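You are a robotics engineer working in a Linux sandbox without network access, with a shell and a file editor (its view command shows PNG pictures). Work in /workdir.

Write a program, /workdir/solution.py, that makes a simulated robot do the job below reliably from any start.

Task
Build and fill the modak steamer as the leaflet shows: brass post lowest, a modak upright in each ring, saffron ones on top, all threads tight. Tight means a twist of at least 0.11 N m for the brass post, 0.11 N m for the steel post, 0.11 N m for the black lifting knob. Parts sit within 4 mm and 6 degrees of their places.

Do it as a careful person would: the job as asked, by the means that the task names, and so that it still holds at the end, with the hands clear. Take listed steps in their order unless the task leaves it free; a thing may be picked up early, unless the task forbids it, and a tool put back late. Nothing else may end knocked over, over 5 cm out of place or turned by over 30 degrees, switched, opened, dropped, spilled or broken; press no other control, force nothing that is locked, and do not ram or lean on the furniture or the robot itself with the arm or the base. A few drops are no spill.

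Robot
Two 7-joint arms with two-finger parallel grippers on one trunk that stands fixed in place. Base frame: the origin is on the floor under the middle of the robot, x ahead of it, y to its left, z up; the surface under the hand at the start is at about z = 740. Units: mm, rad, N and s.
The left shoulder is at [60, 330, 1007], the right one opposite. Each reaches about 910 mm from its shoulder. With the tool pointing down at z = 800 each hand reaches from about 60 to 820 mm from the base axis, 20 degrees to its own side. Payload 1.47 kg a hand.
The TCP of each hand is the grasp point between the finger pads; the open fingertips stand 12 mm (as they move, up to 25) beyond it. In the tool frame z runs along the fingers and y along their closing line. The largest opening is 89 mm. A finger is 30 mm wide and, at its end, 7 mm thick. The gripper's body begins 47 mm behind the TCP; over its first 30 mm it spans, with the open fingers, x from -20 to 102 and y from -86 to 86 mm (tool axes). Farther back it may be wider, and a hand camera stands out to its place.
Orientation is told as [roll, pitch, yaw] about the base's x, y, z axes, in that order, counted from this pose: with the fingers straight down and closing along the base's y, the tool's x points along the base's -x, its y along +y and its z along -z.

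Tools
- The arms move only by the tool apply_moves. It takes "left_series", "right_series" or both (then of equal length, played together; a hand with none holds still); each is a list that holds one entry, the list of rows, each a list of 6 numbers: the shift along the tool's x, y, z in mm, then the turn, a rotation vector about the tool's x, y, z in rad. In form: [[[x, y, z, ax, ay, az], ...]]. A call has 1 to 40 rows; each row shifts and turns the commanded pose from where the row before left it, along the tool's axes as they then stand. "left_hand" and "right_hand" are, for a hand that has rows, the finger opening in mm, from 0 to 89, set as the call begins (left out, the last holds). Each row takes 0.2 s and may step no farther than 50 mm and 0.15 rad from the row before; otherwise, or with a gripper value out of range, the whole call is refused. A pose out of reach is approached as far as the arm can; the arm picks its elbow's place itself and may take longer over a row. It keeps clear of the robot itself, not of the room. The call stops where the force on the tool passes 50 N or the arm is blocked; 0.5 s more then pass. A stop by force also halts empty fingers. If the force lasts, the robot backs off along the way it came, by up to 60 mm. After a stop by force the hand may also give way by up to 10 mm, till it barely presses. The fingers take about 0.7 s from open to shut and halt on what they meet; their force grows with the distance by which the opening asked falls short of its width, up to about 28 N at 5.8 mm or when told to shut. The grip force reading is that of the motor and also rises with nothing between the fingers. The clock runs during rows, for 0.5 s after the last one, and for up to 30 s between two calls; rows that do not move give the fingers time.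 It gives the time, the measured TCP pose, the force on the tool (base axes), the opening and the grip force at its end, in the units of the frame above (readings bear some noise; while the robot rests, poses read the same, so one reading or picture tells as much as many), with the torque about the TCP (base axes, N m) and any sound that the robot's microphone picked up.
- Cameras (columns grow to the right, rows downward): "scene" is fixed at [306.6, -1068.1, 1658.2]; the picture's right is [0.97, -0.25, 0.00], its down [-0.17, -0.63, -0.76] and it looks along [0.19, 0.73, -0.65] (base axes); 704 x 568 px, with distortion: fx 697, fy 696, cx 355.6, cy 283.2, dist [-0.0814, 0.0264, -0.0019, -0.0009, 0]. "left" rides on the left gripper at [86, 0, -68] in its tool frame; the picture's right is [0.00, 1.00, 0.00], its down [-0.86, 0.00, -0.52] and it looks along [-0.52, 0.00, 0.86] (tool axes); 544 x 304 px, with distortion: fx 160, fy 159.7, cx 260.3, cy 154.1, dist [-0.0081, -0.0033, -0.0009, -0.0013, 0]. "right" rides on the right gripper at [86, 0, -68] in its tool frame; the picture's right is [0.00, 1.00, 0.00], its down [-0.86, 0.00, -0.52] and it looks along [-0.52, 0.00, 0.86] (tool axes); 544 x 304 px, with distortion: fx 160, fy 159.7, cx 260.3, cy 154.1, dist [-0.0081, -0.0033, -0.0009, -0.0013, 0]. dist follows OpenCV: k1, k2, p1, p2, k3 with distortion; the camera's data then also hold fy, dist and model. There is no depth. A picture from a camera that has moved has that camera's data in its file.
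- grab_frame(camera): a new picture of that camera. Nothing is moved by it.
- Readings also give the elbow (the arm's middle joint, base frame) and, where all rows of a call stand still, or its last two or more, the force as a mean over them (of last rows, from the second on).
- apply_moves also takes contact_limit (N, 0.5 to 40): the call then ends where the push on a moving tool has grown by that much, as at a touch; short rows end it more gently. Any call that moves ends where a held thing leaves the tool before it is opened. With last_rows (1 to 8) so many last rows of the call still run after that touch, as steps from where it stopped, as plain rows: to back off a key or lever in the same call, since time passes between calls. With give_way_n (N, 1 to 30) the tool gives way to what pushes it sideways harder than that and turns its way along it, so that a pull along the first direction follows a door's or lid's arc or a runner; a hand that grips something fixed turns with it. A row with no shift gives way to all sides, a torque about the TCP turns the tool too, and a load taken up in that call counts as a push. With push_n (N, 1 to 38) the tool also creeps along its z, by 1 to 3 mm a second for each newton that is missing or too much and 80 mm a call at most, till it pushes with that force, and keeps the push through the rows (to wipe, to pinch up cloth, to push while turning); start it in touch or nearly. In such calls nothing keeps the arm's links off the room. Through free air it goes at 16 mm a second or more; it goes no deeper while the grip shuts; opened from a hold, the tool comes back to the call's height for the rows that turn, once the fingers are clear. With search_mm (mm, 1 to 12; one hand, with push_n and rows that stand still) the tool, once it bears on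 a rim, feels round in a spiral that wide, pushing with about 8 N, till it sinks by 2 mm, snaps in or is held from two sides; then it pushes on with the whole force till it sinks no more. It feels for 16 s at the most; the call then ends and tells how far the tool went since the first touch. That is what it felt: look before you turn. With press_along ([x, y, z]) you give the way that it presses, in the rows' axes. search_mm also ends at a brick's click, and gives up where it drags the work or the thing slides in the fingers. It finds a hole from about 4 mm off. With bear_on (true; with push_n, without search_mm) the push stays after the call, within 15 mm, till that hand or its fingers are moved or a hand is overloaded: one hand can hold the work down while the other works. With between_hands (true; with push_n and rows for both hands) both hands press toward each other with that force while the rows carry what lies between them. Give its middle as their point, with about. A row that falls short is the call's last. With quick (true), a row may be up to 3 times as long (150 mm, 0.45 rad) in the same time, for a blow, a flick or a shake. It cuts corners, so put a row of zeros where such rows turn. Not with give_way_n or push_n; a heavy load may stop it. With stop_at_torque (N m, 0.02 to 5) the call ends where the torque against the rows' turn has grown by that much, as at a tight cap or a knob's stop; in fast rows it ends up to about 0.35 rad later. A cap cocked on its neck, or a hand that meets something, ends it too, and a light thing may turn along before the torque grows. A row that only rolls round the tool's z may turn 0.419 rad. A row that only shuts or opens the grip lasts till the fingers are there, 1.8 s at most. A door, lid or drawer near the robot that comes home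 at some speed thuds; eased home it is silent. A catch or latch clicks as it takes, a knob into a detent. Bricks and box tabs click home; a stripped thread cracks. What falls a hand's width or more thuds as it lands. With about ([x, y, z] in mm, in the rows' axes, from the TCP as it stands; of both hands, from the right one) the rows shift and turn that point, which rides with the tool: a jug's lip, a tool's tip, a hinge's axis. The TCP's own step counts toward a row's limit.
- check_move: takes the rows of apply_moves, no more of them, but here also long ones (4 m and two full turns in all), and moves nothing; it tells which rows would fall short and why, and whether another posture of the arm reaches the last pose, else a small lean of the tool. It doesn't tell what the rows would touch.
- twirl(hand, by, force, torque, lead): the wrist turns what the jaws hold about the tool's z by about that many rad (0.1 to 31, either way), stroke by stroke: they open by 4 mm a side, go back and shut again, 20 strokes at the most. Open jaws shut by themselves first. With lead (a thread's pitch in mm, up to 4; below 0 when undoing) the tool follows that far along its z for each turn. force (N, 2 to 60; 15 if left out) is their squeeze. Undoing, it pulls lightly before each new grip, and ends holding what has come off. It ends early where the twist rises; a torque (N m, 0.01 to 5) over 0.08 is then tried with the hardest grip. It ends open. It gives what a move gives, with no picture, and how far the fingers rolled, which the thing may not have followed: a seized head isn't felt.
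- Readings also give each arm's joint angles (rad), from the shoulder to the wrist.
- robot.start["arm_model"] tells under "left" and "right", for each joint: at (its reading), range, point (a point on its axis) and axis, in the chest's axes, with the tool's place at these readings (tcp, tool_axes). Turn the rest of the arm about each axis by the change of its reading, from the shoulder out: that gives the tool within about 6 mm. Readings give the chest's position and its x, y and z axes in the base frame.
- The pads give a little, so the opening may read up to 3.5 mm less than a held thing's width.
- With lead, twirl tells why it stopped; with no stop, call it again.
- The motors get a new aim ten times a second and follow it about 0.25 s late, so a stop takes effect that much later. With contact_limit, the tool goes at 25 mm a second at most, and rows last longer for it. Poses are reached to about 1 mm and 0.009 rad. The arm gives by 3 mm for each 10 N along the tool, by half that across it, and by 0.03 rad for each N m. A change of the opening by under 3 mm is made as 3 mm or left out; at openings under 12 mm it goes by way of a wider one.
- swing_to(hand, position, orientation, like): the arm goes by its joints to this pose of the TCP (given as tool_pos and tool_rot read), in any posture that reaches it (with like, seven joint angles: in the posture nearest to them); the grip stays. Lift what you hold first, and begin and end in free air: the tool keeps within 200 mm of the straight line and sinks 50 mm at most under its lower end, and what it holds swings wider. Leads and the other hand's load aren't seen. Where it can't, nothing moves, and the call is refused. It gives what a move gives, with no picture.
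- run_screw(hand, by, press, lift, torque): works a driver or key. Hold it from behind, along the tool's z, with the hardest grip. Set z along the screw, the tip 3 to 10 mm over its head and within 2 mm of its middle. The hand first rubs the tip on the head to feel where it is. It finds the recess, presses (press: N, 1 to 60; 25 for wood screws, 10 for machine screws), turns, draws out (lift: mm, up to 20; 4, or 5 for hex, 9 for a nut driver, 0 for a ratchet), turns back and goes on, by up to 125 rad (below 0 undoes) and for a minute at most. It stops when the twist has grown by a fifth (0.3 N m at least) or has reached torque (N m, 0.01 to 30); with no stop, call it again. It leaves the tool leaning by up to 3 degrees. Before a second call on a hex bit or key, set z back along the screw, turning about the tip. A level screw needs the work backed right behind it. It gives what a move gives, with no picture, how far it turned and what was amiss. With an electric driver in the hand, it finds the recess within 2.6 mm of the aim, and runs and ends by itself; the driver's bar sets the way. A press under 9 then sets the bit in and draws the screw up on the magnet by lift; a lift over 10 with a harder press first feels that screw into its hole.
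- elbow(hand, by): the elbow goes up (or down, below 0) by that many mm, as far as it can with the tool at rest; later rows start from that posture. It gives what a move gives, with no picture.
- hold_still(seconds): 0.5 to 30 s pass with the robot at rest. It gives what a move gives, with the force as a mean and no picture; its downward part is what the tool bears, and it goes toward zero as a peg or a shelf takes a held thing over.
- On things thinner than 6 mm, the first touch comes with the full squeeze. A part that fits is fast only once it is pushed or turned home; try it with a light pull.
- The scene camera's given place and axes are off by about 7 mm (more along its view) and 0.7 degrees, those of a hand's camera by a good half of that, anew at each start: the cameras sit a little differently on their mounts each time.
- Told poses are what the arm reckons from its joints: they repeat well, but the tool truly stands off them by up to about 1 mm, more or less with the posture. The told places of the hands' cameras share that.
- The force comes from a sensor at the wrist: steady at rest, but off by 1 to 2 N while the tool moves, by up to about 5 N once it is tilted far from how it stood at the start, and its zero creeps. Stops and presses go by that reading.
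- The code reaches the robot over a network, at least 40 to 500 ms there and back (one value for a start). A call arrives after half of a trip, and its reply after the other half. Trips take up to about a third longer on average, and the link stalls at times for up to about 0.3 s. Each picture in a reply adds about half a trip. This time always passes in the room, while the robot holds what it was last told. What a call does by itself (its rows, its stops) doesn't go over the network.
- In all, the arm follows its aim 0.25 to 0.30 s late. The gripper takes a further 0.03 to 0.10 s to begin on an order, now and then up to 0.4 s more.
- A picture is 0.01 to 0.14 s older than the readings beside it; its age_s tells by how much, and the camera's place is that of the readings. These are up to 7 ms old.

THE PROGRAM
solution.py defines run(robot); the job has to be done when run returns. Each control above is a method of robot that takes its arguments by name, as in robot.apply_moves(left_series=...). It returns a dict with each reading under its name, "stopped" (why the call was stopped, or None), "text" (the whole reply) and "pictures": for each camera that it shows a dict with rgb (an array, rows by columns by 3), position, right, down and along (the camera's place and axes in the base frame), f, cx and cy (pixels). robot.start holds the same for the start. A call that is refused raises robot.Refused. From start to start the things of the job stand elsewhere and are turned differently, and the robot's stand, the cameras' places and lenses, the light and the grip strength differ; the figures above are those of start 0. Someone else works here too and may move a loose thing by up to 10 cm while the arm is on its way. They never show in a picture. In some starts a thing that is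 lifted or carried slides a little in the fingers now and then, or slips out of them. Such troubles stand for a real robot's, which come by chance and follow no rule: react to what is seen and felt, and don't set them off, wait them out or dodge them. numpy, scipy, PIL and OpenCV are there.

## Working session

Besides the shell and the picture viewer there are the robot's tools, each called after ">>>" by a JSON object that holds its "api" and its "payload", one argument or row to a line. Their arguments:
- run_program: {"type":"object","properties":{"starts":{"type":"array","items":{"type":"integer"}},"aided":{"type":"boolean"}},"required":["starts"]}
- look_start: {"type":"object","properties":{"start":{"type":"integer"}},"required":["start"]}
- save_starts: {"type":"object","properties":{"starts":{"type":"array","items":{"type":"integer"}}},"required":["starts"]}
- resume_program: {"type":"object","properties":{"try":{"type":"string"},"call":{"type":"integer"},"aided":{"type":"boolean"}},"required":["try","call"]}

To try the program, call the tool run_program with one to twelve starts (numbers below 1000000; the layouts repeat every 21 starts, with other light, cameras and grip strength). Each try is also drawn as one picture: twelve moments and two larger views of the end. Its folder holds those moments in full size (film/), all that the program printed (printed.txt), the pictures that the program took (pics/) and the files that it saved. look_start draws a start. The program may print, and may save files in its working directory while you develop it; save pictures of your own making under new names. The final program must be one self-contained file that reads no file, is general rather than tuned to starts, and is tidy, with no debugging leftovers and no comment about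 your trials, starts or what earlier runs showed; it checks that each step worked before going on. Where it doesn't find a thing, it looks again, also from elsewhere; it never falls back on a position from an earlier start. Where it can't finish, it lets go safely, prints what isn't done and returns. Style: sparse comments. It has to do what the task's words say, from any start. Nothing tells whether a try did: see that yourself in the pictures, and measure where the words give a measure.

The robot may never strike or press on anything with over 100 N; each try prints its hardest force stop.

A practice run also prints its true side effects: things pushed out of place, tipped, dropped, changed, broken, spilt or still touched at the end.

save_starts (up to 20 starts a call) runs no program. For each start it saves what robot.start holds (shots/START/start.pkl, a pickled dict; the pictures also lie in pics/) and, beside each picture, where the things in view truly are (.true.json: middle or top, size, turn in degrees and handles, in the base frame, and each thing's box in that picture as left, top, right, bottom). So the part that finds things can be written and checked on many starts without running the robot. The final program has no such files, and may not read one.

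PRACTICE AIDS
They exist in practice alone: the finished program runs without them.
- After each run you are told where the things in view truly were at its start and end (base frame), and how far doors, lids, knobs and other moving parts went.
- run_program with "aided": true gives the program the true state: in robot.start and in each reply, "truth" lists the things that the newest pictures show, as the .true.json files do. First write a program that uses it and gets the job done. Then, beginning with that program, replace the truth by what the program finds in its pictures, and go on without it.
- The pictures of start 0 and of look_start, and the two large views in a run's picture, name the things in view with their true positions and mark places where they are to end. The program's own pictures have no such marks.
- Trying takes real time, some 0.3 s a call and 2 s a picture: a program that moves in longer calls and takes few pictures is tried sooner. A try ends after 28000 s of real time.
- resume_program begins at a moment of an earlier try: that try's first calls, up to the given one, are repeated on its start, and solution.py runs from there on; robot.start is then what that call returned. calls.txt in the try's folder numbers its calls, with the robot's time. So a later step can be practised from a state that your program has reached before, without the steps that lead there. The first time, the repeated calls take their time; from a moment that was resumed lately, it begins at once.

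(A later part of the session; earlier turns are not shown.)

```bash
cd /workdir; cat src/b_world.py src/b_xholds.py
```

```text
# ---------------------------------------------------------------- parts

# Each solid is a list of convex pieces, each a list of (radius, height) turned about the z axis.
POST = [[(11, 0), (11, 60)], [(2.5, 60), (2.5, 72)]]
KNOB = [[(11, 0), (11, 15)], [(9, 15), (9, 43)], [(9, 43), (15, 48), (15, 63), (11, 67)]]
MODAK = [[(15.5, 0), (18, 5), (18.8, 12), (17.2, 19), (13, 26), (6.5, 34)], [(6.5, 34), (2.5, 41), (2.3, 43)]]
PLATE = [[(76, 0), (78, 15)]]
BASE = [[(80, 0), (83, 24)], [(15, 0), (15, 32)], [(2.5, 32), (2.5, 46)]]
SOLIDS = {"brass post": POST, "steel post": POST, "knob": KNOB, "white modak": MODAK, "saffron modak": MODAK,
          "plate": PLATE, "base": BASE}
RODS = ("brass post", "steel post", "knob")
ORDER = [kind for rod, colour in zip(RODS, ("white", "white", "saffron")) for kind in ["plate", rod] + 4 * [f"{colour} modak"]]
FLOOR = 1.6
BOSS = TABLE + 32
STOREY = 60 + FLOOR
RINGS = np.array([50 * toward(a) for a in range(0, 360, 90)])
HOLES = np.array([r * toward(a) for a in range(45, 360, 90) for r in (28, 42, 56, 68)]
                 + [ring + 11 * toward(a) for ring in RINGS for a in range(0, 360, 60)]) + FLOOR * UP


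def surface(solid, T, around=32):
    circle = np.array([toward(a) for a in np.arange(around) * 360 / around])
    return [placed(T, np.vstack([r * circle + z * UP for r, z in piece])) for piece in solid]


@dataclass(eq=False)
class Thing:
    """A loose thing. On its side, its top points to heading and is raised by prop; else lean is a turn off the vertical."""
    kind: str
    at: np.ndarray
    heading: float = 0.0
    lying: bool = False
    level: float = TABLE
    prop: float = 0.0
    lean: tuple = (0.0, 0.0, 0.0)

    @property
    def solid(self):
        return SOLIDS.get(self.kind, MODAK)

    @property
    def radius(self):
        return 38 if self.lying and self.kind in RODS else max(r for piece in self.solid for r, _ in piece) + 2

    @property
    def frame(self):
        """The pose of the middle of its foot, with z along its axis."""
        if not self.lying:
            return pose(at_height(self.at, self.level), turn(self.lean) @ about(UP, self.heading))
        lift = abs(self.prop) / 2
        rise, middle, height = ((0, 36, 11 + lift) if self.solid is POST else (5, 34, 14 + lift) if self.solid is KNOB
                                else (-31, 13, 19.5))
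        R = about(UP, self.heading) @ about([0, 1, 0], 90 - rise - self.prop)
        return pose(at_height(self.at, self.level + height) - middle * R[:, 2], R)

    @property
    def frames(self):
        """The poses in which it may be put down here."""
        return [self.frame] if self.lying else spins(self.frame, 30)

    @property
    def parts(self):
        return surface(self.solid, self.frame)


def hull_cells(points):
    return cv2.convexHull(cell_of(points)[:, ::-1].astype(np.int32).copy())


def raise_to(heights, points):
    patch = np.zeros(heights.shape, np.uint8)
    cv2.fillConvexPoly(patch, hull_cells(points), 1)
    np.maximum(heights, np.float32(points[:, 2].max() - TABLE), out=heights, where=patch > 0)


# ---------------------------------------------------------------- finding things

LEVEL = (0, 1, 5)  # how a level plate is free to move: along x and y, and about z


def things_in(chart):
    """The things that a chart shows whole, and the cells of all else that is not bare table."""
    gaps, _ = ndimage.label(chart.seen & (chart.cover < 0.5))
    sizes = np.bincount(gaps.ravel(), minlength=2)
    sizes[0] = 0
    bare = gaps == sizes.argmax()
    mask = ndimage.binary_opening(chart.seen & ~bare, np.ones((2, 2)))
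    light = np.median(chart.rgb[bare], axis=0) if bare.any() else np.ones(3)
    red, blue = chart.rgb[..., 0], chart.rgb[..., 2]
    yellow, black = red - blue > 0.35 * (red + blue) + 4, chart.rgb.max(axis=2) < 0.38 * light[1]
    depth = cv2.distanceTransform(mask.astype(np.uint8), cv2.DIST_L2, cv2.DIST_MASK_PRECISE) * CELL
    peaks = np.argwhere((depth > 17.2) & (depth == cv2.dilate(depth, disc(14))))
    things = []
    for i, j in sorted(peaks, key=lambda cell: -depth[tuple(cell)]):
        r = depth[i, j]
        if not mask[i, j] or 25 < r < 68 or r > 96:
            continue
        n = int(r / CELL) + 8
        part = np.s_[max(i - n, 0):i + n + 1, max(j - n, 0):j + n + 1]
        away = np.linalg.norm(GRID[part] - GRID[i, j], axis=2)
        inside, ring = away < r + 5, (away > r + 5) & (away < r + 10)
        if chart.seen[part][inside].mean() < (0.94 if r < 60 else 1) or mask[part][ring].mean() > 0.27:
            continue
        own = inside & mask[part]
        if r > 60:
            kind = "base" if math.sqrt(own.sum() / math.pi) * CELL > 80.3 else "plate"
        elif black[part][away < r - 3].mean() < 0.3:
            kind = "saffron modak" if yellow[part][own].mean() > 0.4 else "white modak"
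        else:
            continue
        things.append(Thing(kind, GRID[part][own].mean(axis=0)))
        mask[part][inside] = False
    bulk = cv2.dilate(cv2.morphologyEx(mask.astype(np.uint8), cv2.MORPH_OPEN, disc(26)), disc(2))
    blobs, _ = ndimage.label(mask & (bulk == 0), np.ones((3, 3)))
    border, beside = (cv2.dilate(cells.astype(np.uint8), np.ones((3, 3))) > 0 for cells in (~chart.seen, bulk))
    for label, part in enumerate(ndimage.find_objects(blobs), 1):
        own = blobs[part] == label
        points, cut = GRID[part][own], border[part][own].sum() * CELL
        area = len(points) * CELL ** 2
        spread, axes = np.linalg.eigh(np.cov(points.T, bias=True))
        width, length = np.sqrt(12 * spread.clip(0))
        if area > 4000 or (cut or beside[part][own].any()) and not (cut < 32 and 54 < length < 80 and 16 < width < 32):
            continue
        mask[part][own] = False
        if area < 220 or depth[part][own].max() < 5:
            continue
        odd = area > 2600 or length > 95 or width < 15 or depth[part][own].max() < 7
        kind = ("other" if odd else "brass post" if yellow[part][own].mean() > 0.4
                else "knob" if black[part][own].sum() * CELL ** 2 > 260 else "steel post")
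        things.append(Thing(kind, points.mean(axis=0), heading_of(axes[:, 1]), length > 45 and kind in RODS))
    return things, mask


def fit_outline(picture, thing, hidden):
    """The thing moved to where its outline agrees best with the picture, and the share that still disagrees."""
    pixels = picture.project(np.vstack(thing.parts))
    low = np.clip(pixels.min(axis=0) - 14, 0, np.array(picture.rgb.shape[1::-1]) - 2).astype(int)
    high = np.clip(pixels.max(axis=0) + 14, low + 2, picture.rgb.shape[1::-1]).astype(int)
    box = np.s_[low[1]:high[1], low[0]:high[0]]
    cover, free = picture.cover[box], (picture.unblocked & ~picture.outline(hidden, 3))[box]

    def varied(x):
        return Thing(thing.kind, thing.at + 2 * x[:2], thing.heading + 4 * x[2:].sum(), thing.lying)

    def drawn(x):
        fine = np.zeros(4 * np.array(cover.shape), np.uint8)
        for points in varied(x).parts:
            corners = np.rint(16 * (4 * (picture.project(points) - low) + 1.5)).astype(np.int32)
            cv2.fillConvexPoly(fine, cv2.convexHull(corners), 255, shift=4)
        coarse = cv2.resize(fine, cover.shape[::-1], interpolation=cv2.INTER_AREA)
        return cv2.GaussianBlur(coarse.astype(np.float32) / 255, (0, 0), 0.8)

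    x = np.zeros(3 if thing.lying else 2)
    for size in (1.0, 0.4):
        simplex = np.vstack([x, x + size * np.eye(len(x))])
        x = minimize(lambda x: ((drawn(x) - cover)[free] ** 2).sum(), x, method="Nelder-Mead",
                     options={"initial_simplex": simplex, "xatol": 0.02, "fatol": 0.05}).x
    shape = drawn(x)
    near = free & (cv2.dilate(shape, np.ones((11, 11))) > 0.5)
    shown = shape[free].sum()
    return varied(x), ((shape - cover)[near] ** 2).sum() / shown if shown > 0.5 * shape.sum() else 1.0


def find_pleats(picture, foot, within):
    """How far an upright modak stands from the foot point, by its twelve pleats; None if it shows none."""
    heights, angles = np.linspace(16, 37, 12), np.arange(0, 360, 3)
    radii = np.interp(heights, (14, 21, 28, 36, 43), (18.8, 17.2, 13, 6.5, 2.5))
    circle = np.array([toward(a) for a in angles])
    skin = foot + radii[:, None, None] * circle + heights[:, None, None] * UP
    normals = circle - np.gradient(radii, heights)[:, None, None] * UP
    facing = normals @ unit(picture.frame[:3, 3] - foot - 25 * UP) / np.linalg.norm(normals, axis=2)
    weights, wave = np.clip(facing - 0.2, 0, 0.4), np.exp(12j * np.radians(angles))

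    def smooth(values, size):
        return ndimage.uniform_filter1d(values, size, mode="wrap")

    def clarity(offset):
        seen = picture.sample(picture.grey, skin + [*offset, 0])
        ripple = seen - smooth(seen, 10)
        ripple /= np.sqrt(smooth(ripple ** 2, 10) + 0.02 ** 2)
        return np.abs(smooth((weights * ripple).sum(axis=0) * wave, 30)).sum() / weights.sum()

    best = max(itertools.product(np.arange(-within, within + 1, 1.5), repeat=2), key=clarity)
    best = max((np.add(best, step) for step in itertools.product(np.arange(-1, 1.1, 0.25), repeat=2)), key=clarity)
    return best if clarity(best) > 0.3 else None


def unevenness(picture, modak):
    """How far the brightness departs from an even slope over what should be a lying modak's flat underside."""
    spots = np.array([r * toward(a) for a in range(0, 360, 15) for r in (3, 6, 9, 12, 14)])
    seen, basis = picture.sample(picture.grey, placed(modak.frame, spots)[None])[0], spots + UP
    return (seen - basis @ np.linalg.lstsq(basis, seen, rcond=None)[0]).std()


def find_stray(pictures, kind, plate, others):
    """The pose on a plate in which a thing's outline follows the edges in the pictures best, and how well it does."""
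    middle, level = plate[:2, 3], plate[2, 3] + FLOOR
    places = np.stack(np.mgrid[-100:101, -100:101], -1) + middle
    points = np.dstack([places, np.full(places.shape[:2], level + 13)])
    taken = np.linalg.norm(places - middle, axis=2) > (82 if kind in RODS else 66)
    for part in others:
        centre = part.mean(axis=0)
        taken |= np.linalg.norm(places - centre[:2], axis=2) < max(apart(p, centre) for p in part) + 9

    def slope(image):
        along_x, along_y = np.gradient(cv2.GaussianBlur(image, (0, 0), 1.0))
        return along_x + 1j * along_y

    def matched(image, pattern):
        return cv2.filter2D(image, -1, pattern, borderType=cv2.BORDER_CONSTANT)

    views = []
    for picture in pictures:
        free = picture.sample((picture.unblocked & ~picture.outline(others, 2)).astype(np.float32), points)
        edges, spots = slope(picture.sample(picture.grey, points)), dark_spots(picture)
        holes = np.zeros(picture.grey.shape, np.float32)
        for pixel in picture.project(placed(plate, HOLES)):
            if np.linalg.norm(spots - pixel, axis=1).min(initial=9) < 1.3:
                cv2.circle(holes, np.rint(pixel).astype(int).tolist(), 2, 1.0, -1)
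        views.append((picture.frame[:3, 3], free * edges ** 2 / (np.abs(edges) ** 2 + 0.025 ** 2),
                      picture.sample(holes, points)))

    def best_near(guess, within):
        score = 0.0
        for eye, edges, holes in views:
            shape = np.zeros((111, 111), np.float32)
            for part in guess.parts:
                cast = (eye + (part - eye) * (level + 13 - eye[2]) / (part[:, 2:] - eye[2]))[:, :2] - guess.at + 55
                cv2.fillConvexPoly(shape, cv2.convexHull(np.rint(16 * cast[:, ::-1]).astype(np.int32)), 1.0, shift=4)
            rim = slope(shape)
            rim = rim ** 2 / (np.abs(rim) + 1e-6) / np.abs(rim).sum()
            score += (matched(edges.real, rim.real) + matched(edges.imag, rim.imag)
                      - 12 * matched(holes, shape) / shape.sum()) / len(views)
        score[taken | (np.linalg.norm(places - guess.at, axis=2) > within)] = -1
        cell = np.unravel_index(score.argmax(), score.shape)
        return replace(guess, at=places[cell]), score[cell]

    poses = [(True, heading, prop) for heading in range(0, 360, 15) for prop in ((0, 16, -16) if kind in RODS else (0, 28))]
    guesses = [Thing(kind, middle + 50 * toward(a)[:2], heading, lying, level, prop)
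               for a in range(0, 360, 90) for lying, heading, prop in poses + [(False, 0, 0)] * (kind not in RODS)]
    leads = sorted((best_near(guess, 60) for guess in guesses), key=lambda c: -c[1])[:6]
    return max((best_near(replace(lead, heading=lead.heading + more), 6) for lead, _ in leads for more in (-6, 0, 6)),
               key=lambda c: c[1])


def dark_spots(picture):
    grey = np.log(picture.rgb[..., 0].astype(np.float32) + 12)
    dip = cv2.GaussianBlur(grey, (0, 0), 2.4) - cv2.GaussianBlur(grey, (0, 0), 1.0)
    soft = cv2.GaussianBlur(grey, (0, 0), 1.3)
    xx, yy, xy = (cv2.Sobel(soft, -1, *order) for order in ((2, 0), (0, 2), (1, 1)))
    hollow = (xx + yy) / 2 - np.hypot((xx - yy) / 2, xy)
    v, u = np.nonzero(((hollow == ndimage.maximum_filter(hollow, 5)) & (hollow > 0.035))[2:-2, 2:-2])
    u, v = u + 2, v + 2

    def peak(before, after):
        return np.clip((after - before) / np.maximum(2 * (2 * dip[v, u] - after - before), 1e-6), -1, 1)

    return np.c_[u + peak(dip[v, u - 1], dip[v, u + 1]), v + peak(dip[v - 1, u], dip[v + 1, u])]


def nudged(T, x):
    """A pose shifted by x[:3] and turned by x[3:] hundredths of a radian, in its own axes."""
    return T @ pose(x[:3], turn(np.asarray(x[3:6]) / 100))


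def find_plate(picture, guesses, yaws, within, free=range(6)):
    """A plate's pose from its holes, near one of the guessed poses, with the holes that were matched and their pixels."""
    spots, best = dark_spots(picture), (0, None)
    if len(spots) < 8:
        return None
    bins = int(2 * within / 1.2) + 2
    for guess in guesses:
        flat = picture.on_plane(spots, shifted(guess, FLOOR * guess[:3, 2]))
        flat = flat[np.linalg.norm(flat, axis=1) < 70 + within]
        for yaw in yaws:
            votes = (flat[:, None] - (HOLES @ about(UP, yaw).T)[:, :2]).reshape(-1, 2)
            i, j = ((votes[np.abs(votes).max(axis=1) < within] + within) / 1.2).astype(int).T
            tally = np.bincount(i * bins + j, minlength=bins * bins).reshape(bins, bins)
            tally = tally[1:, 1:] + tally[:-1, 1:] + tally[1:, :-1] + tally[:-1, :-1]
            if tally.max() > best[0]:
                offset = (np.array(np.unravel_index(tally.argmax(), tally.shape)) + 1) * 1.2 - within
                best = tally.max(), guess @ pose([*offset, 0], about(UP, yaw))
    T, axes = best[1], np.eye(6)[list(free)]
    for tolerance in (3.0, 2.0, 1.2, 1.0) if best[0] >= 7 else ():
        gaps = np.linalg.norm(picture.project(placed(T, HOLES))[:, None] - spots, axis=2)
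        hit = gaps.min(axis=1) < tolerance
        if hit.sum() < 9:
            break
        holes, pixels = HOLES[hit], spots[gaps.argmin(axis=1)[hit]]
        T = nudged(T, least_squares(lambda x: (picture.project(placed(nudged(T, x @ axes), holes)) - pixels).ravel(),
                                    np.zeros(len(axes)), loss="soft_l1", f_scale=0.3).x @ axes)
    else:
        return (T, holes, pixels) if best[0] >= 7 else None
    return None


def askew(at, highest):
    """Poses that a plate may have taken on where it came down."""
    leans = [np.eye(3)] + [about(toward(a), tilt) for tilt, step in ((12, 45), (24, 30), (36, 30)) for a in range(0, 360, step)]
    return [pose(at_height(at, z), R) for z in np.arange(TABLE, highest, 12) for R in leans]


def solve_mount(sightings, plate):
    """The camera's offset from its told place, from views of one level plate; also the mean miss in pixels."""
    def misses(x):
        T = nudged(plate, [x[6], x[7], x[8], 0, 0, x[9]])
        return np.concatenate([(picture.project(placed(T, holes), nudged(picture.told, x)) - pixels).ravel()
                               for picture, holes, pixels in sightings] + [x[:3] / 20, x[3:6] / 2, 6 * x[8:9]])

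    fit = least_squares(misses, np.zeros(10), loss="soft_l1", f_scale=0.5)
    return nudged(np.eye(4), fit.x), np.abs(fit.fun).mean()


def still_there(picture, thing):
    """Whether a plate's holes are in place, or something fills the outline; a shiny rod mirrors the table in much of it."""
    if thing.solid is PLATE:
        found = find_plate(picture, [thing.frame], [0], 6, LEVEL)
        return bool(found) and len(found[1]) >= 12
    inside = picture.outline(thing.parts) & picture.unblocked
    return inside.sum() < 80 or picture.cover[inside].mean() > (0.27 if thing.kind in RODS else 0.72)


# ---------------------------------------------------------------- ways to hold things

@dataclass(eq=False)
class Hold:
    """The tool's pose in a thing's frame, the thing's width there, and the room the fingers leave when open."""
    thing: Thing
    grip: np.ndarray
    width: float
    room: float
    rough: bool = False

    @property
    def soft(self):
        return self.thing.solid is MODAK

    @property
    def opening(self):
        return min(89.0, self.width + self.room)

    @property
    def parting(self):
        return self.width + 7.5 if self.soft and not self.thing.lying else self.opening

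    def release(self, F):
        """The pose in which to let the thing go so that it ends in the frame F: a fallen modak rights itself from a tilt."""
        if self.soft and self.thing.lying and F[2, 2] > 0.9:
            return swung(F, placed(F, [16.5, 0, 0]), about(F[:3, 1], 31))
        return F

    @property
    def load(self):
        """Points all through the thing, in the tool's axes."""
        pieces = surface(self.thing.solid, np.linalg.inv(self.grip))
        return np.vstack([f * p + (1 - f) * p.mean(axis=0) for p in pieces for f in np.linspace(0, 1, 6)])


def pinch(point, low, yaw, pitch, width):
    """The tool pose whose pads are centred on a point while their lowest corner is at the height low."""
    t, h, tip = math.radians(abs(pitch)), point[2] - low, fingertip(width)
    middle = (min(h / max(math.tan(t), 1e-6), 30 / math.cos(t) - h * math.tan(t)) - h * math.tan(t)) / 2
    ahead = (15 * math.cos(t) - tip * math.sin(t) - middle) * np.sign(pitch)
    return pose(at_height(point, low + 15 * math.sin(t) + tip * math.cos(t)) - ahead * toward(yaw), attitude(yaw, pitch))


def holds(thing, most=50):
    """The ways to hold a thing with the tool tilted by no more than most, the best first."""
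    F, heading, level = replace(thing, lean=(0, 0, 0)).frame, thing.heading, thing.level

    def hold(T, width, room, rough=False):
        return Hold(thing, np.linalg.inv(F) @ T, width, room, rough)

    if thing.solid is PLATE:
        for pitch, roll, spoke, side in sorted(
                itertools.product((0, 9, -9, 18, -18, 27), (0, 7, 14), (45, 30, 60), (90, -90)),
                key=lambda c: abs(c[0]) + 1.3 * c[1] + abs(c[2] - 45) / 3):
            rim = placed(F, 76.7 * toward(spoke) + 12 * UP)
            T = pinch(rim, level + 6, heading + spoke + side, pitch, 3)
            yield hold(swung(T, rim, about(toward(heading + spoke + 90), roll)), 3.2, 17)
        return
    pitches = [p for p in (0, 8, 15, -8, 22, -15, 29, -22, 36, -29, 42, -36, 48, -42) if abs(p) <= most]
    if thing.solid is MODAK:
        belly, cramped = placed(F, 12 * UP), level > TABLE
        asides = (0, 5, -5, 10, -10) if cramped else (0,)
        sides = (0,) if not thing.lying else (0, 180, 20, 200, -20, 160) if cramped else (0, 180)
        rooms = (15,) if not cramped else (15, 10) if thing.lying else (10,)
        for room, aside, pitch, side in itertools.product(rooms, asides, pitches[:4 if cramped else None], sides):
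            R = attitude(heading + side, pitch)
            T = (pose(belly - (fingertip(38) - (4.5 if cramped else 8)) * R[:, 2], R) if thing.lying
                 else pinch(belly, level + 4.8, heading, pitch, 38))
            yield hold(shifted(T, aside * toward(heading + side)), 40 if thing.lying and cramped else 38, room,
                       rough=thing.lying and cramped)
        return
    width, length = (22, 72) if thing.solid is POST else (30, 67)
    if not thing.lying:
        z, low = (45, 28) if thing.solid is POST else (56, 40)
        for pitch in pitches:
            yield hold(pinch(F[:3, 3] + z * UP, level + low, heading, pitch, width), width, 15)
        return
    z = 37 if thing.solid is POST else 55
    for pitch, side in itertools.product(pitches, (0, 180)):
        yield hold(pinch(placed(F, z * UP), level + 2.5, heading + side, pitch, width), width, 17, level > TABLE)
    for pitch, side in itertools.product(pitches, (90, -90)):
        yield hold(pinch(placed(F, length / 2 * UP), level + 2.5, heading + side, pitch, length), length, 22, level > TABLE)
    # Taken askew or near an end, a rod shifts as the fingers shut: good enough to lay it down somewhere better.
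    spots = ((35, 22), (12, 22), (50, 22)) if thing.solid is POST else ((53, 30), (10, 22))
    for (z, width), skew, pitch, side in itertools.product(spots, (0, 15, -15, 30, -30), pitches, (0, 180)):
        T = pinch(placed(F, z * UP), level + 2.5, heading + side + skew, pitch, width)
        yield hold(T, width, 12 + 0.7 * abs(skew), rough=True)


def handy(thing):
    """The holds from which a thing can be put in its place, or stood up if it lies."""
    return [hold for hold in holds(thing, 50 if thing.lying else 16)
            if not hold.rough and (hold.release(np.eye(4)) @ hold.grip)[2, 2] < -0.65]
```

```bash
cd /workdir; cat src/a_geometry.py src/b_vision.py; cat dev/log.py; cat dev/e16.py; cat tmp/gf2.py; cat tmp/lg.sh; ls runs
```

```text
"""Builds and fills the modak steamer. Lengths are in mm, headings and tilts in degrees."""
import itertools
import math
from collections import Counter
from contextlib import suppress
from dataclasses import dataclass, replace
from functools import cache, cached_property, partial

import cv2
import numpy as np
from scipy import ndimage
from scipy.optimize import least_squares, minimize
from scipy.spatial.transform import Rotation

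TABLE = 740.0
UP = np.array([0.0, 0.0, 1.0])
DOWN = np.diag([-1.0, 1.0, -1.0])
CAMERA = np.array([86.0, 0.0, -68.0])


class Trouble(Exception):
    """A step did not work out."""


class Stuck(Trouble):
    """A step did not work out, and trying again would not help."""


# ---------------------------------------------------------------- geometry

def unit(v):
    return np.asarray(v, float) / np.linalg.norm(v)


def toward(degrees):
    return np.array([math.cos(math.radians(degrees)), math.sin(math.radians(degrees)), 0.0])


def heading_of(v):
    return math.degrees(math.atan2(v[1], v[0]))


def wrapped(degrees, period=360.0):
    return (degrees + period / 2) % period - period / 2


def apart(a, b):
    return math.hypot(a[0] - b[0], a[1] - b[1])


def at_height(p, z):
    return np.array([p[0], p[1], z], float)


def turn(vector):
    return cv2.Rodrigues(np.asarray(vector, float))[0]


def turn_vector(R):
    return cv2.Rodrigues(np.ascontiguousarray(R))[0].ravel()


def about(axis, degrees):
    return turn(np.asarray(axis, float) * math.radians(degrees))


def attitude(yaw, pitch=0.0, roll=0.0):
    """Tool axes; the camera is on the side opposite to yaw, and pitch swings the fingers to that side."""
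    return about(UP, yaw) @ about([0, 1, 0], pitch) @ about([1, 0, 0], roll) @ DOWN


def pose(p, R=np.eye(3)):
    T = np.eye(4)
    T[:3, :3], T[:3, 3] = R, p
    return T


def shifted(T, by):
    return pose(T[:3, 3] + by, T[:3, :3])


def placed(T, points):
    return np.asarray(points, float) @ T[:3, :3].T + T[:3, 3]


def swung(T, pivot, R):
    """A pose turned about a point."""
    return pose(pivot + R @ (T[:3, 3] - pivot), R @ T[:3, :3])


def spins(T, step=10):
    return [T @ pose([0, 0, 0], about(UP, a)) for a in range(0, 360, step)]


def swing_between(a, b):
    """The rotation vector that takes one direction to another by the short way."""
    normal = np.cross(a, b)
    size = np.linalg.norm(normal)
    return normal / max(size, 1e-9) * math.atan2(size, a @ b)


def between(A, B, step=40.0, winding=0):
    """Poses from A to B: the tool's z swings the short way while the tool spins about it."""
    swing = swing_between(A[:3, 2], B[:3, 2])
    rest = (turn(swing) @ A[:3, :3]).T @ B[:3, :3]
    spin = math.atan2(rest[1, 0], rest[0, 0]) + 2 * math.pi * winding
    shift = B[:3, 3] - A[:3, 3]
    n = max(1, math.ceil(max(np.linalg.norm(shift) / step, (np.linalg.norm(swing) + abs(spin)) / 0.145)))
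    return [pose(A[:3, 3] + f * shift, turn(f * swing) @ A[:3, :3] @ turn(f * spin * UP))
            for f in np.arange(1, n + 1) / n]


# ---------------------------------------------------------------- pictures

class Picture:
    """A hand camera's picture; its geometry follows the arm's latest estimate of the camera's mount."""

    def __init__(self, data, arm):
        self.rgb, self.arm, self.tool, self.load = data["rgb"], arm, arm.tool, arm.load
        self.opening = float(arm.read("grip_width"))
        self.told = pose(data["position"], np.array([data["right"], data["down"], data["along"]]).T)
        self.focus, self.centre = np.array([data["f"], data["fy"]]), np.array([data["cx"], data["cy"]])
        self.dist = np.array(data["dist"], float)

    @property
    def frame(self):
        return self.told @ self.arm.mount

    def project(self, points, frame=None):
        frame = self.frame if frame is None else frame
        q = (np.asarray(points, float) - frame[:3, 3]) @ frame[:3, :3]
        x, y = (q[..., i] / np.maximum(q[..., 2], 0.3 * np.linalg.norm(q, axis=-1)) for i in (0, 1))
        k1, k2, p1, p2, k3 = self.dist
        r2 = x * x + y * y
        s = 1 + r2 * (k1 + r2 * (k2 + r2 * k3))
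        return np.stack([x * s + 2 * p1 * x * y + p2 * (r2 + 2 * x * x),
                         y * s + 2 * p2 * x * y + p1 * (r2 + 2 * y * y)], -1) * self.focus + self.centre

    def on_plane(self, pixels, plane):
        """Where the pixels' rays meet the xy plane of a pose, in that pose's axes."""
        flat = cv2.undistortPoints(((pixels - self.centre) / self.focus).reshape(-1, 1, 2), np.eye(3), self.dist)
        frame = np.linalg.inv(plane) @ self.frame
        rays = np.c_[flat.reshape(-1, 2), np.ones(len(flat))] @ frame[:3, :3].T
        return (frame[:3, 3] - rays * frame[2, 3] / rays[:, 2:])[:, :2]

    def sample(self, image, points):
        return cv2.remap(image, self.project(points).astype(np.float32), None, cv2.INTER_LINEAR)

    def outline(self, parts, grow=0):
        mask = np.zeros(self.rgb.shape[:2], np.uint8)
        for points in parts:
            cv2.fillConvexPoly(mask, cv2.convexHull(np.rint(self.project(points)).astype(np.int32)), 1)
        return cv2.dilate(mask, np.ones((2 * grow + 1, 2 * grow + 1))) > 0

    @cached_property
    def unblocked(self):
        """The pixels that the gripper and its load leave free."""
        fingers = finger_points(self.opening)
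        parts = [fingers[side * fingers[:, 1] > 0] for side in (-1, 1)] + ([] if self.load is None else [self.load])
        mask = self.outline([placed(self.tool, points) for points in parts], 10)
        mask[245:] = True
        return ~mask

    @cached_property
    def grey(self):
        return np.log(self.rgb.astype(np.float32).mean(axis=2) + 10)

    @cached_property
    def cover(self):
        """From 0 on the green-blue table, even in shadow or glare, to 1 on anything else."""
        r, g, b = cv2.split(cv2.GaussianBlur(self.rgb.astype(np.float32), (0, 0), 0.6))
        tint = (0.75 * g + 0.25 * b - r) / (g + r + 12)
        usual = np.median(tint[tint > 0.1]) if (tint > 0.1).any() else 0.2
        local = cv2.morphologyEx(cv2.GaussianBlur(tint, (0, 0), 2), cv2.MORPH_CLOSE, np.ones((45, 45)))
        local = np.clip(cv2.GaussianBlur(local, (0, 0), 5), 0.45 * usual, usual)
        black = (0.27 - g / np.median(g[tint >= min(usual, tint.max())])) / 0.12
        return np.clip(np.maximum((0.75 - tint / local) / 0.6, black), 0, 1).astype(np.float32)


CELL = 2.0
GRID = np.stack(np.meshgrid(np.arange(150, 1150, CELL), np.arange(-850, 950, CELL), indexing="ij"), -1)


def cell_of(points):
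    return np.clip(np.rint((np.asarray(points)[..., :2] - GRID[0, 0]) / CELL), 0,
                   np.array(GRID.shape[:2]) - 1).astype(int)


def disc(radius):
    size = 2 * round(radius / CELL) + 1
    return cv2.getStructuringElement(cv2.MORPH_ELLIPSE, (size, size))


class Chart:
    """The table from above, each place taken from the picture that sees it most steeply."""

    def __init__(self, pictures, hidden=()):
        points = np.dstack([GRID, np.full(GRID.shape[:2], TABLE + 12)])
        slope = np.full(GRID.shape[:2], 1.0)
        layers = np.zeros((*GRID.shape[:2], 4), np.float32)
        for picture in pictures:
            eye = picture.frame[:3, 3]
            reach = eye[2] - TABLE - 12
            (i0, j0), (i1, j1) = cell_of(eye - reach), cell_of(eye + reach)
            part = np.s_[i0:i1 + 1, j0:j1 + 1]
            free = (picture.unblocked & ~picture.outline(hidden, 3)).astype(np.float32)
            steep = np.linalg.norm(GRID[part] - eye[:2], axis=2) / reach
            better = (picture.sample(free, points[part]) > 0.99) & (steep < slope[part])
            slope[part][better] = steep[better]
            layers[part][better] = picture.sample(np.dstack([picture.rgb, picture.cover]), points[part])[better]
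        self.seen, self.rgb, self.cover = slope < 1.0, layers[..., :3], layers[..., 3]


class Ground:
    """Heights over the table, widened by 2, 5, 10 and 50 mm."""

    def __init__(self, heights):
        self.heights = heights
        self.maps = {by: cv2.dilate(heights, disc(by)) for by in (2, 5, 10)}
        self.maps[50] = cv2.dilate(self.maps[10], np.ones((33, 33)))

    def above(self, points, widened):
        i, j = cell_of(points).T
        return (points[:, 2] - self.maps[widened][i, j]).min() - TABLE



def _instrument():
    import pickle, functools, traceback, re, time
    global run, fit_outline, find_plate, find_stray
    np.set_printoptions(precision=2, suppress=True, linewidth=220)
    import builtins
    def brief(*a, **k):
        if k or len(a) > 1: return builtins.print(*a, **k)
        s = re.sub(r'stopped in row \d+ \(.* hand\): the held thing.*', 'SLIP', str(a[0])).replace('white ', 'w').replace('saffron ', 's').replace(' on plate ', '/')
        builtins.print(s[-700:] if 'line ' in s else s[:70])
    globals()['print'] = brief
    out = open('log.txt', 'w'); st = dict(n=0, pics=0, depth=0, ctx=[], shots=[], t=0)
    def say(*a): print(' ' * st['depth'], *a, file=out, flush=True, sep=' ')
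    globals()['say'] = say; globals()['ST'] = st
    def short(x):
        if isinstance(x, Thing): return '%s@%.1f,%.1f h%.0f%s' % (x.kind, x.at[0], x.at[1], x.heading, ' lying' * int(x.lying))
        if isinstance(x, Arm): return x.side
        if isinstance(x, Hold): return 'hold(%s w%.0f)' % (short(x.thing), x.width)
        if isinstance(x, Plan): return 'plan(%s tilt %.0f w%.0f -> %s)' % (x.arm.side, math.degrees(math.acos(min(1, -(x.hold.thing.frame @ x.hold.grip)[2, 2]))), x.hold.width, short(x.relay))
        if isinstance(x, np.ndarray) and x.shape == (4, 4): return 'T%s%s' % (x[:3, 3], Rotation.from_matrix(x[:3, :3] @ (DOWN if x[2, 2] < 0 else np.eye(3))).as_euler('xyz', degrees=True).round(1))
        if isinstance(x, (str, int, float, bool, type(None), np.floating, np.bool_)): return str(x)
        if isinstance(x, tuple): return '(' + ' '.join(map(short, x)) + ')'
        if isinstance(x, np.ndarray) and x.size < 4: return str(x)
        return '.'
    globals()['short'] = short
    class Proxy:
        def __init__(s, r): s.r = r; s.start = r.start; s.Refused = r.Refused
        def __getattr__(s, name):
            def call(**k):
                st['n'] += 1
                r = getattr(s.r, name)(**k)
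                h = k.get('hand') or k.get('camera') or ('left' if 'left_series' in k else 'right')
                if name == 'grab_frame': st['pics'] += 1; say('#%d pic %d' % (st['n'], st['pics'])); return r
                o = {a: (round(b, 2) if isinstance(b, float) else b) for a, b in k.items() if 'series' not in a and a not in ('press_along', 'like', 'position', 'orientation')}
                extra = [l for l in r['text'].split('\n') if 'sound' in l or 'heard' in l]
                say('#%d' % st['n'], name[:5], h[0], len(k.get(h + '_series', [[]])[0]), o or '', r[h + '_tool_pos'], 'F', r[h + '_force'], 'Tz', r[h + '_torque'][2], 'w', r[h + '_grip_width'], r[h + '_grasp_force'], 't%.0f' % r['t'], ('STOP ' + r['stopped'][:110]) if r['stopped'] else '', *extra)
                st['t'] = r['t']
                return r
            return call
    def wrap(cls, name):
        f = getattr(cls, name)
        @functools.wraps(f)
        def g(self, *a, **k):
            say('>', name, *map(short, a)); st['depth'] += 1; st['ctx'].append(name)
            try: r = f(self, *a, **k)
            except Trouble as e: say('!!', e); raise
            finally: st['depth'] -= 1; st['ctx'].pop()
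            if r is not None: say('<', name, short(r))
            if name == 'find_stack': say('  top', short(self.top))
            return r
        setattr(cls, name, g)
    for n in 'clear_plate survey calibrate find_fallen check_rings ring_offset obstacle move_aside look_ahead plan_aside put_back inspect find_stack plan pick centre let_go set_down put_on_table fetch seat plate_in_hand add_plate add_rod screw add_modak recover check_modak check_height tighten'.split():
        if hasattr(Job, n): wrap(Job, n)
    wrap(Arm, 'park'); wrap(Screwing, 'run'); wrap(Screwing, 'tighten')
    fo, fp, pic = fit_outline, find_plate, Arm.picture
    def fit_outline(p, t, h):
        r = fo(p, t, h); say('fit', short(r[0]), '%.3f' % r[1]); return r
    def find_plate(*a, **k):
        r = fp(*a, **k); say('holes', r and (len(r[1]), short(r[0]))); return r
    fs = find_stray
    def find_stray(*a):
        r = fs(*a); say('stray', short(r[0]), '%.2f' % r[1]); return r
    def picture(self):
        p = pic(self); j = st.get('job')
        st['shots'].append(dict(call=st['n'], ctx=list(st['ctx']), side=self.side, tool=p.tool, opening=p.opening, load=p.load, mount=self.mount, top=j and j.top, above=j and (j.rod, list(j.filled), list(j.built)), things=j and [(t.kind, t.at, t.heading, t.lying, t.level, t.prop) for t in j.things]))
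        return p
    Arm.picture = picture
    init = Job.__init__
    def init2(self, robot): init(self, robot); st['job'] = self
    Job.__init__ = init2
    real = run
    def run(robot):
        try: real(Proxy(robot))
        except Exception: traceback.print_exc(file=out); print(traceback.format_exc()[-700:])
        finally:
            np.savez_compressed('scenery.npz', s=st['job'].scenery)
            pickle.dump(st['shots'], open('shots.pkl', 'wb')); out.close()
            print('calls', st['n'], 'pics', st['pics'], 't', st['t'])


_instrument()


def _inject():
    def work(self):
        arm = self.arms[0]; self.ready(arm)
        y = self.of_kind('base')[0].at[1]
        if y > 100: series = [[(37.1, 6)] * 9, [(37.1, 16)] * 9, [(37.1, 3.1)] * 9, [(36.5, 6)] * 9]
        elif y > 0: series = [[(a, d) for a in (37.1, 36.5, 36, 35.5, 35.5, 35.5, 36, 36.5, 37.1)] for d in (6, 6, 3.1, 3.1)]
        else: series = [[(a, 6) for a in (37.1, 36, 35, 34, 33, 34, 35, 36, 37.1)]] * 2
        ms = sorted((t for t in self.things if 'modak' in t.kind), key=lambda t: abs(apart(t.at, arm.shoulder) - 540))
        for s in series:
            while ms:
                try:
                    m = self.inspect(arm, ms.pop(0)); ground, bare = self.ground(), self.ground(m)
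                    hold = next(h for h, a in self.picks(m, ground, bare)); arm.grip(53)
                    T, hover = self.come_over(arm, self.pick_poses(arm, hold, ground, bare), ground)
                    self.come_down(arm, hold, T)
                except (Trouble, StopIteration): continue
                out = []
                for a, d in s:
                    arm.grip(a + d); arm.grip(a); S = 'S' if arm.reading['stopped'] else ''
                    arm.play([arm.aim] * 2); out.append('%s%.1f>%.1f/%.1f' % (S, a, arm.read('grip_width'), arm.read('grasp_force')))
                print('d%.0f' % d, *out, flush=True)
                arm.grip(53); arm.move(hover); break
        arm.rise(80); out = []
        for a in (37.1, 37.1, 37.1, 36.5, 36, 35.5, 35, 34.5):
            arm.grip(a + 6); arm.grip(a); arm.play([arm.aim] * 2); out.append('%.1f>%.1f/%.1f' % (a, arm.read('grip_width'), arm.read('grasp_force')))
        print('air', *out, flush=True)
    Job.work = work


_inject()
import re,sys,glob
for f in sorted(glob.glob('/workdir/runs/%s*/log.txt'%sys.argv[1])):
    L=open(f).read().split('\n'); out=[]; plain=[]
    for i,l in enumerate(L):
        m=re.search(r'> pick (\w)\w+ hold\((\w)\w+ modak@(.*)\)',l)
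        if not m: continue
        seq=[];j=i+1;z=None
        while j<len(L) and L[j].lstrip().startswith('#'):
            x=re.search(r"apply . (\d+) (\{.*?\})? ?\[.*?, .*?, (.*?)\] F.* w (\S+) (\S+) t\d+(.*)",L[j]); j+=1
            if not x: continue
            a=re.search(r"_hand': ([0-9.]+)",x.group(2) or '')
            if a and float(a.group(1))<40.05 and not (seq and float(a.group(1))>asked+3): asked=float(a.group(1)); st='S' if 'STOP' in x.group(6) else ''; z=x.group(3)
            if x.group(1)=='2' and z and len(seq)<7 and not a: seq.append('%s%.1f>%s/%s'%(st,asked,x.group(4),x.group(5)))
        if len(seq)==1: plain.append(seq[0].replace('37.1>',''))
        elif seq and not('lying' in l and '32' in f): out.append('   %s%s %s z%s: '%(m.group(1),m.group(2),m.group(3),z)+' '.join(seq))
    print(f.split('/')[-2],*plain); print(*out,sep='\n') if out else 0
#!/bin/bash
# lg.sh run pattern nth before after [width]
n=$(grep -n "$2" runs/$1/log.txt | sed -n "$3p" | cut -d: -f1); sed -n "$((n-$4)),$((n+$5))p" runs/$1/log.txt | sed "s/^ *//; s/apply //; s/stopped in row/row/; s/(.* hand): the //; s/'//g; s/contact_limit/cl/; s/stop_at_torque/tq/; s/  */ /g; s/ Tz [-0-9.]*//; s/left_hand\|right_hand/h/" | cut -c1-${6:-125}
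002_start1
004_start0
005_start0
006_start0
007_start0
008_start0
009_start0
010_start0
011_start0
012_start0
013_start0
014_start0
015_start0
016_start0
017_start0
018_start1
018_start8
019_start17
019_start8
020_start1
020_start13
020_start16
020_start17
020_start2
020_start3
020_start5
020_start7
020_start8
020_start9
021_start0
022_start0
023_start0
023_start3
024_start0
024_start3
024_start6
025_start0
025_start1
025_start2
025_start3
025_start4
025_start6
026_start0
027_start2
027_start4
028_start1
028_start2
028_start3
028_start4
028_start6
028_start7
029_start3
029_start5
029_start8
029_start9
030_start3
030_start5
030_start8
030_start9
031_start10
031_start11
031_start12
031_start14
032_start15
032_start18
032_start19
032_start20
033_start32
033_start33
033_start34
033_start35
033_start36
033_start37
033_start38
033_start39
033_start40
033_start41
034_start39
035_start36
035_start39
035_start41
```

```bash
cd /workdir; for r in 035_start36 035_start39 035_start41; do echo $r; cat runs/$r/printed.txt | cut -c1-260; done; python3 tmp/gf2.py 033 | cut -c1-260
```

```text
035_start36
d6 37.1>38.7/3.4 37.1>38.7/2.9 37.1>38.7/4.5 37.1>38.7/3.5 37.1>38.7/2.8 37.1>38.7/5.0 37.1>38.7/3.5 37.1>38.7/2.8 S37.1>38.7/4.0
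d16 37.1>38.5/3.4 37.1>38.7/2.4 37.1>38.7/2.4 37.1>38.7/2.6 37.1>38.7/2.2 37.1>38.7/3.3 37.1>38.7/2.5 37.1>38.5/2.9 37.1>38.7/2.8
d3 37.1>38.7/3.9 37.1>38.7/3.8 37.1>38.7/2.7 37.1>38.7/3.1 37.1>38.7/3.0 37.1>38.7/2.7 37.1>38.7/2.7 37.1>38.7/2.9 37.1>38.7/2.9
d6 36.5>38.5/3.7 36.5>38.5/5.6 36.5>38.5/3.5 36.5>38.5/3.9 36.5>38.5/3.9 36.5>38.5/4.5 36.5>38.5/3.5 36.5>38.5/4.6 36.5>38.5/3.5
air 37.1>37.2/0.2 37.1>37.2/0.1 37.1>37.2/0.1 36.5>36.1/0.0 36.0>36.1/0.0 35.5>35.2/0.1 35.0>35.2/0.0 34.5>34.1/0.0
not done: plate, brass post, wmodak, wmodak, wmodak, wmodak, plate, st
calls 203 pics 20 t 351.6
035_start39
d6 37.1>38.4/3.2 36.5>38.1/3.8 36.0>37.5/6.7 35.5>37.5/6.0 35.5>37.5/5.6 35.5>37.5/6.7 36.0>38.1/4.3 36.5>38.1/3.5 37.1>38.4/3.8
d6 37.1>38.1/2.1 S36.5>37.2/1.3 S36.0>36.9/0.7 S35.5>36.3/0.2 35.5>36.0/1.6 35.5>36.3/1.0 36.0>36.3/0.6 36.5>36.9/0.8 37.1>36.9/0.0
d3 37.1>38.4/3.2 S36.5>38.4/0.0 36.0>36.9/2.8 35.5>36.3/4.2 35.5>36.9/3.5 35.5>36.9/3.2 36.0>36.3/4.4 36.5>37.2/1.6 37.1>37.2/1.0
d3 37.1>38.1/2.3 S36.5>37.2/2.8 36.0>36.9/4.5 35.5>36.9/5.2 35.5>37.2/4.0 35.5>36.9/4.8 36.0>36.9/4.7 36.5>37.5/1.9 37.1>37.5/1.2
air 37.1>36.9/0.0 37.1>36.9/0.1 37.1>36.9/0.1 36.5>36.9/0.1 36.0>35.6/0.1 35.5>35.6/0.1 35.0>34.7/0.0 34.5>34.7/0.1
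not done: plate, brass post, wmodak, wmodak, wmodak, wmodak, plate, st
calls 201 pics 19 t 333.4
035_start41
d6 37.1>37.6/2.1 36.0>37.2/3.6 35.0>36.8/6.9 34.0>36.4/9.3 33.0>36.4/9.9 34.0>36.4/7.1 35.0>37.2/4.5 36.0>37.2/3.4 37.1>37.6/1.4
d6 37.1>38.4/3.7 36.0>38.0/6.2 35.0>37.6/9.3 34.0>37.6/11.3 33.0>37.2/14.4 34.0>37.6/10.6 35.0>37.6/9.0 36.0>38.4/5.5 37.1>38.4/3.1
air 37.1>37.2/0.0 37.1>37.2/0.2 37.1>37.2/0.1 36.5>36.0/0.1 36.0>36.0/0.0 35.5>35.2/0.0 35.0>35.2/0.0 34.5>34.0/0.0
not done: plate, brass post, wmodak, wmodak, wmodak, wmodak, plate, st
calls 131 pics 17 t 203.5
033_start32 38.8/3.7 38.4/2.7 38.8/3.8 38.4/2.8 S38.0/2.6 38.4/2.9 38.4/2.6
   lw 400.9,118.4 h0 w38 z769.2: 37.1>38.4/2.1 36.7>38.0/3.7
   lw 398.4,114.1 h0 w38 z769.0: 37.1>38.0/2.0 S36.7>38.0/2.8
   lw 338.8,-26.1 h0 w38 z768.0: 37.1>38.0/1.6 S36.6>37.6/3.6
   lw 574.9,-28.9 h0 w38 z768.1: 37.1>37.6/2.1 36.7>37.6/2.0 36.3>37.6/2.5
   rs 667.3,-77.7 h0 w38 z768.1: 37.1>38.0/1.7 36.6>37.6/1.8 36.2>37.6/2.3 35.8>37.2/3.5
   rw 704.2,-170.9 h0 w38 z772.8: 37.1>38.4/2.1 36.7>38.0/3.0
   lw 807.0,133.8 h0 w38 z772.3: 37.1>38.0/1.8 36.6>38.0/2.5
   ls 544.1,-220.6 h0 w38 z770.7: 37.1>37.6/1.4 36.6>37.6/1.7 36.1>36.9/2.4
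   rs 641.2,-161.3 h0 w38 z769.9: 37.1>38.0/2.3 36.8>38.0/2.1 36.4>37.6/3.2
033_start33 38.5/3.0 38.8/3.8 38.5/2.8 38.5/3.2 38.5/3.1 38.5/3.5 38.8/3.6 38.8/3.7 38.8/2.8 38.5/3.4 38.8/3.3 38.1/2.6 38.5/3.3
   rs 613.7,-155.7 h0 w38 z770.9: 37.1>38.1/1.8 36.6>38.1/2.3 36.3>37.4/3.8
   rs 661.5,-263.7 h0 w38 z769.4: S37.1>38.1/1.2 36.5>37.4/3.5
   rs 716.2,-108.1 h356 lying w38 z775.3: 37.1>38.1/1.8 36.6>37.4/2.1 36.2>37.4/2.9
   rs 677.4,-129.7 h242 lying w38 z777.0: 37.1>38.1/1.6 36.6>37.4/2.2 36.2>37.4/2.1 35.8>37.1/4.6
   rs 678.4,-128.3 h-0 lying w38 z776.8: 37.1>37.4/1.7 36.6>37.1/2.4
033_start34 38.8/3.9 38.5/3.0 38.5/3.1 38.5/2.7 38.5/3.4 38.8/3.6 38.5/2.6 38.0/3.3 38.8/4.1 38.5/3.6 38.5/2.4 38.5/3.5 38.0/3.2
033_start35 38.9/4.0 38.4/3.8 38.4/3.3 38.4/3.7 38.9/4.1 38.0/2.9 38.4/3.3 38.9/3.2 38.4/3.4 38.4/2.7 38.9/2.8
   lw 537.3,-7.1 h0 w38 z769.3: 37.1>38.0/2.1 36.7>37.6/2.8
   lw 662.0,-154.3 h0 w38 z772.9: 37.1>38.0/1.8 36.6>38.0/2.4
033_start36 S38.1/2.8 38.7/4.1 38.7/5.0 38.7/4.1 38.7/5.1 38.5/2.6 38.7/4.3 38.7/3.7 38.5/2.6 38.5/3.6 38.1/2.5 38.5/3.0 38.5/3.6
033_start37
033_start38 38.5/2.6 38.5/3.4 38.7/3.4 38.7/3.4 38.5/4.0 38.5/2.5 38.5/3.3
   lw 518.9,-163.1 h0 w38 z770.7: S37.1>37.7/0.9 36.5>37.7/2.2 S36.1>36.9/1.0 S35.5>36.4/2.6
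   rw 820.5,-116.1 h0 w38 z772.7: 37.1>37.7/1.2 36.5>37.7/1.9 S36.1>36.9/2.3 35.7>36.9/2.8
033_start39 38.8/3.3 38.4/3.3 38.1/2.6 38.8/3.3 38.4/3.7 38.4/3.2 38.4/3.6 38.4/4.1
   rw 382.5,-86.2 h0 w38 z767.7: 37.1>38.1/2.0 S36.7>37.5/1.5 S36.2>36.9/0.8 S35.5>35.6/2.4
   rw 606.1,-321.8 h0 w38 z768.7: 37.1>38.1/2.2 36.7>37.2/4.4
   rw 803.1,-184.5 h0 w38 z773.1: S37.1>37.5/1.8 S36.6>36.9/1.4 36.1>36.9/1.0 S35.5>36.3/2.2 35.1>35.6/4.6
   ls 471.3,-191.5 h0 w38 z769.4: S37.1>37.5/1.2 S36.5>36.9/2.3 36.2>36.9/2.6
   rs 610.1,-23.7 h0 w38 z924.9: S37.1>36.9/1.4 36.6>37.2/0.1 S35.7>35.6/2.0 35.2>36.0/0.8 S34.6>35.6/2.1 S34.2>34.7/2.3
   ls 609.2,-23.0 h0 w38 z924.8: 37.1>36.9/0.0 36.2>36.3/0.7 35.5>36.0/2.0 35.1>35.6/1.7 34.6>35.6/3.0
033_start40 38.4/3.3 38.7/3.5 38.4/4.2 38.4/3.3 38.4/3.1 38.1/2.8 38.4/3.2 38.4/4.1 38.7/3.7
   rw 681.6,-393.0 h0 w38 z769.2: 37.1>38.1/2.1 36.7>38.1/2.7
   rw 825.1,-214.5 h0 w38 z772.5: 37.1>37.5/1.9 36.7>37.5/2.4
   rs 503.5,-382.4 h0 w38 z771.4: 37.1>37.5/1.7 36.6>37.5/1.8 36.2>37.5/2.9
033_start41 38.0/2.5 38.4/3.4 38.4/4.8 37.6/2.4 37.6/2.6 38.0/3.1 38.4/2.8 38.8/3.7 38.4/3.3 38.4/4.5
   lw 758.7,4.9 h0 w38 z772.6: 37.1>37.6/1.6 36.6>37.6/2.1 S36.2>37.2/1.4 S35.7>36.4/2.5
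   lw 645.3,130.4 h0 w38 z770.8: 37.1>37.2/0.7 36.4>36.8/1.9 36.0>36.8/1.9 35.5>36.4/2.7
   rs 546.7,-534.7 h0 w38 z769.1: S37.1>38.0/1.1 S36.5>37.6/1.4 S36.0>37.2/2.4
```

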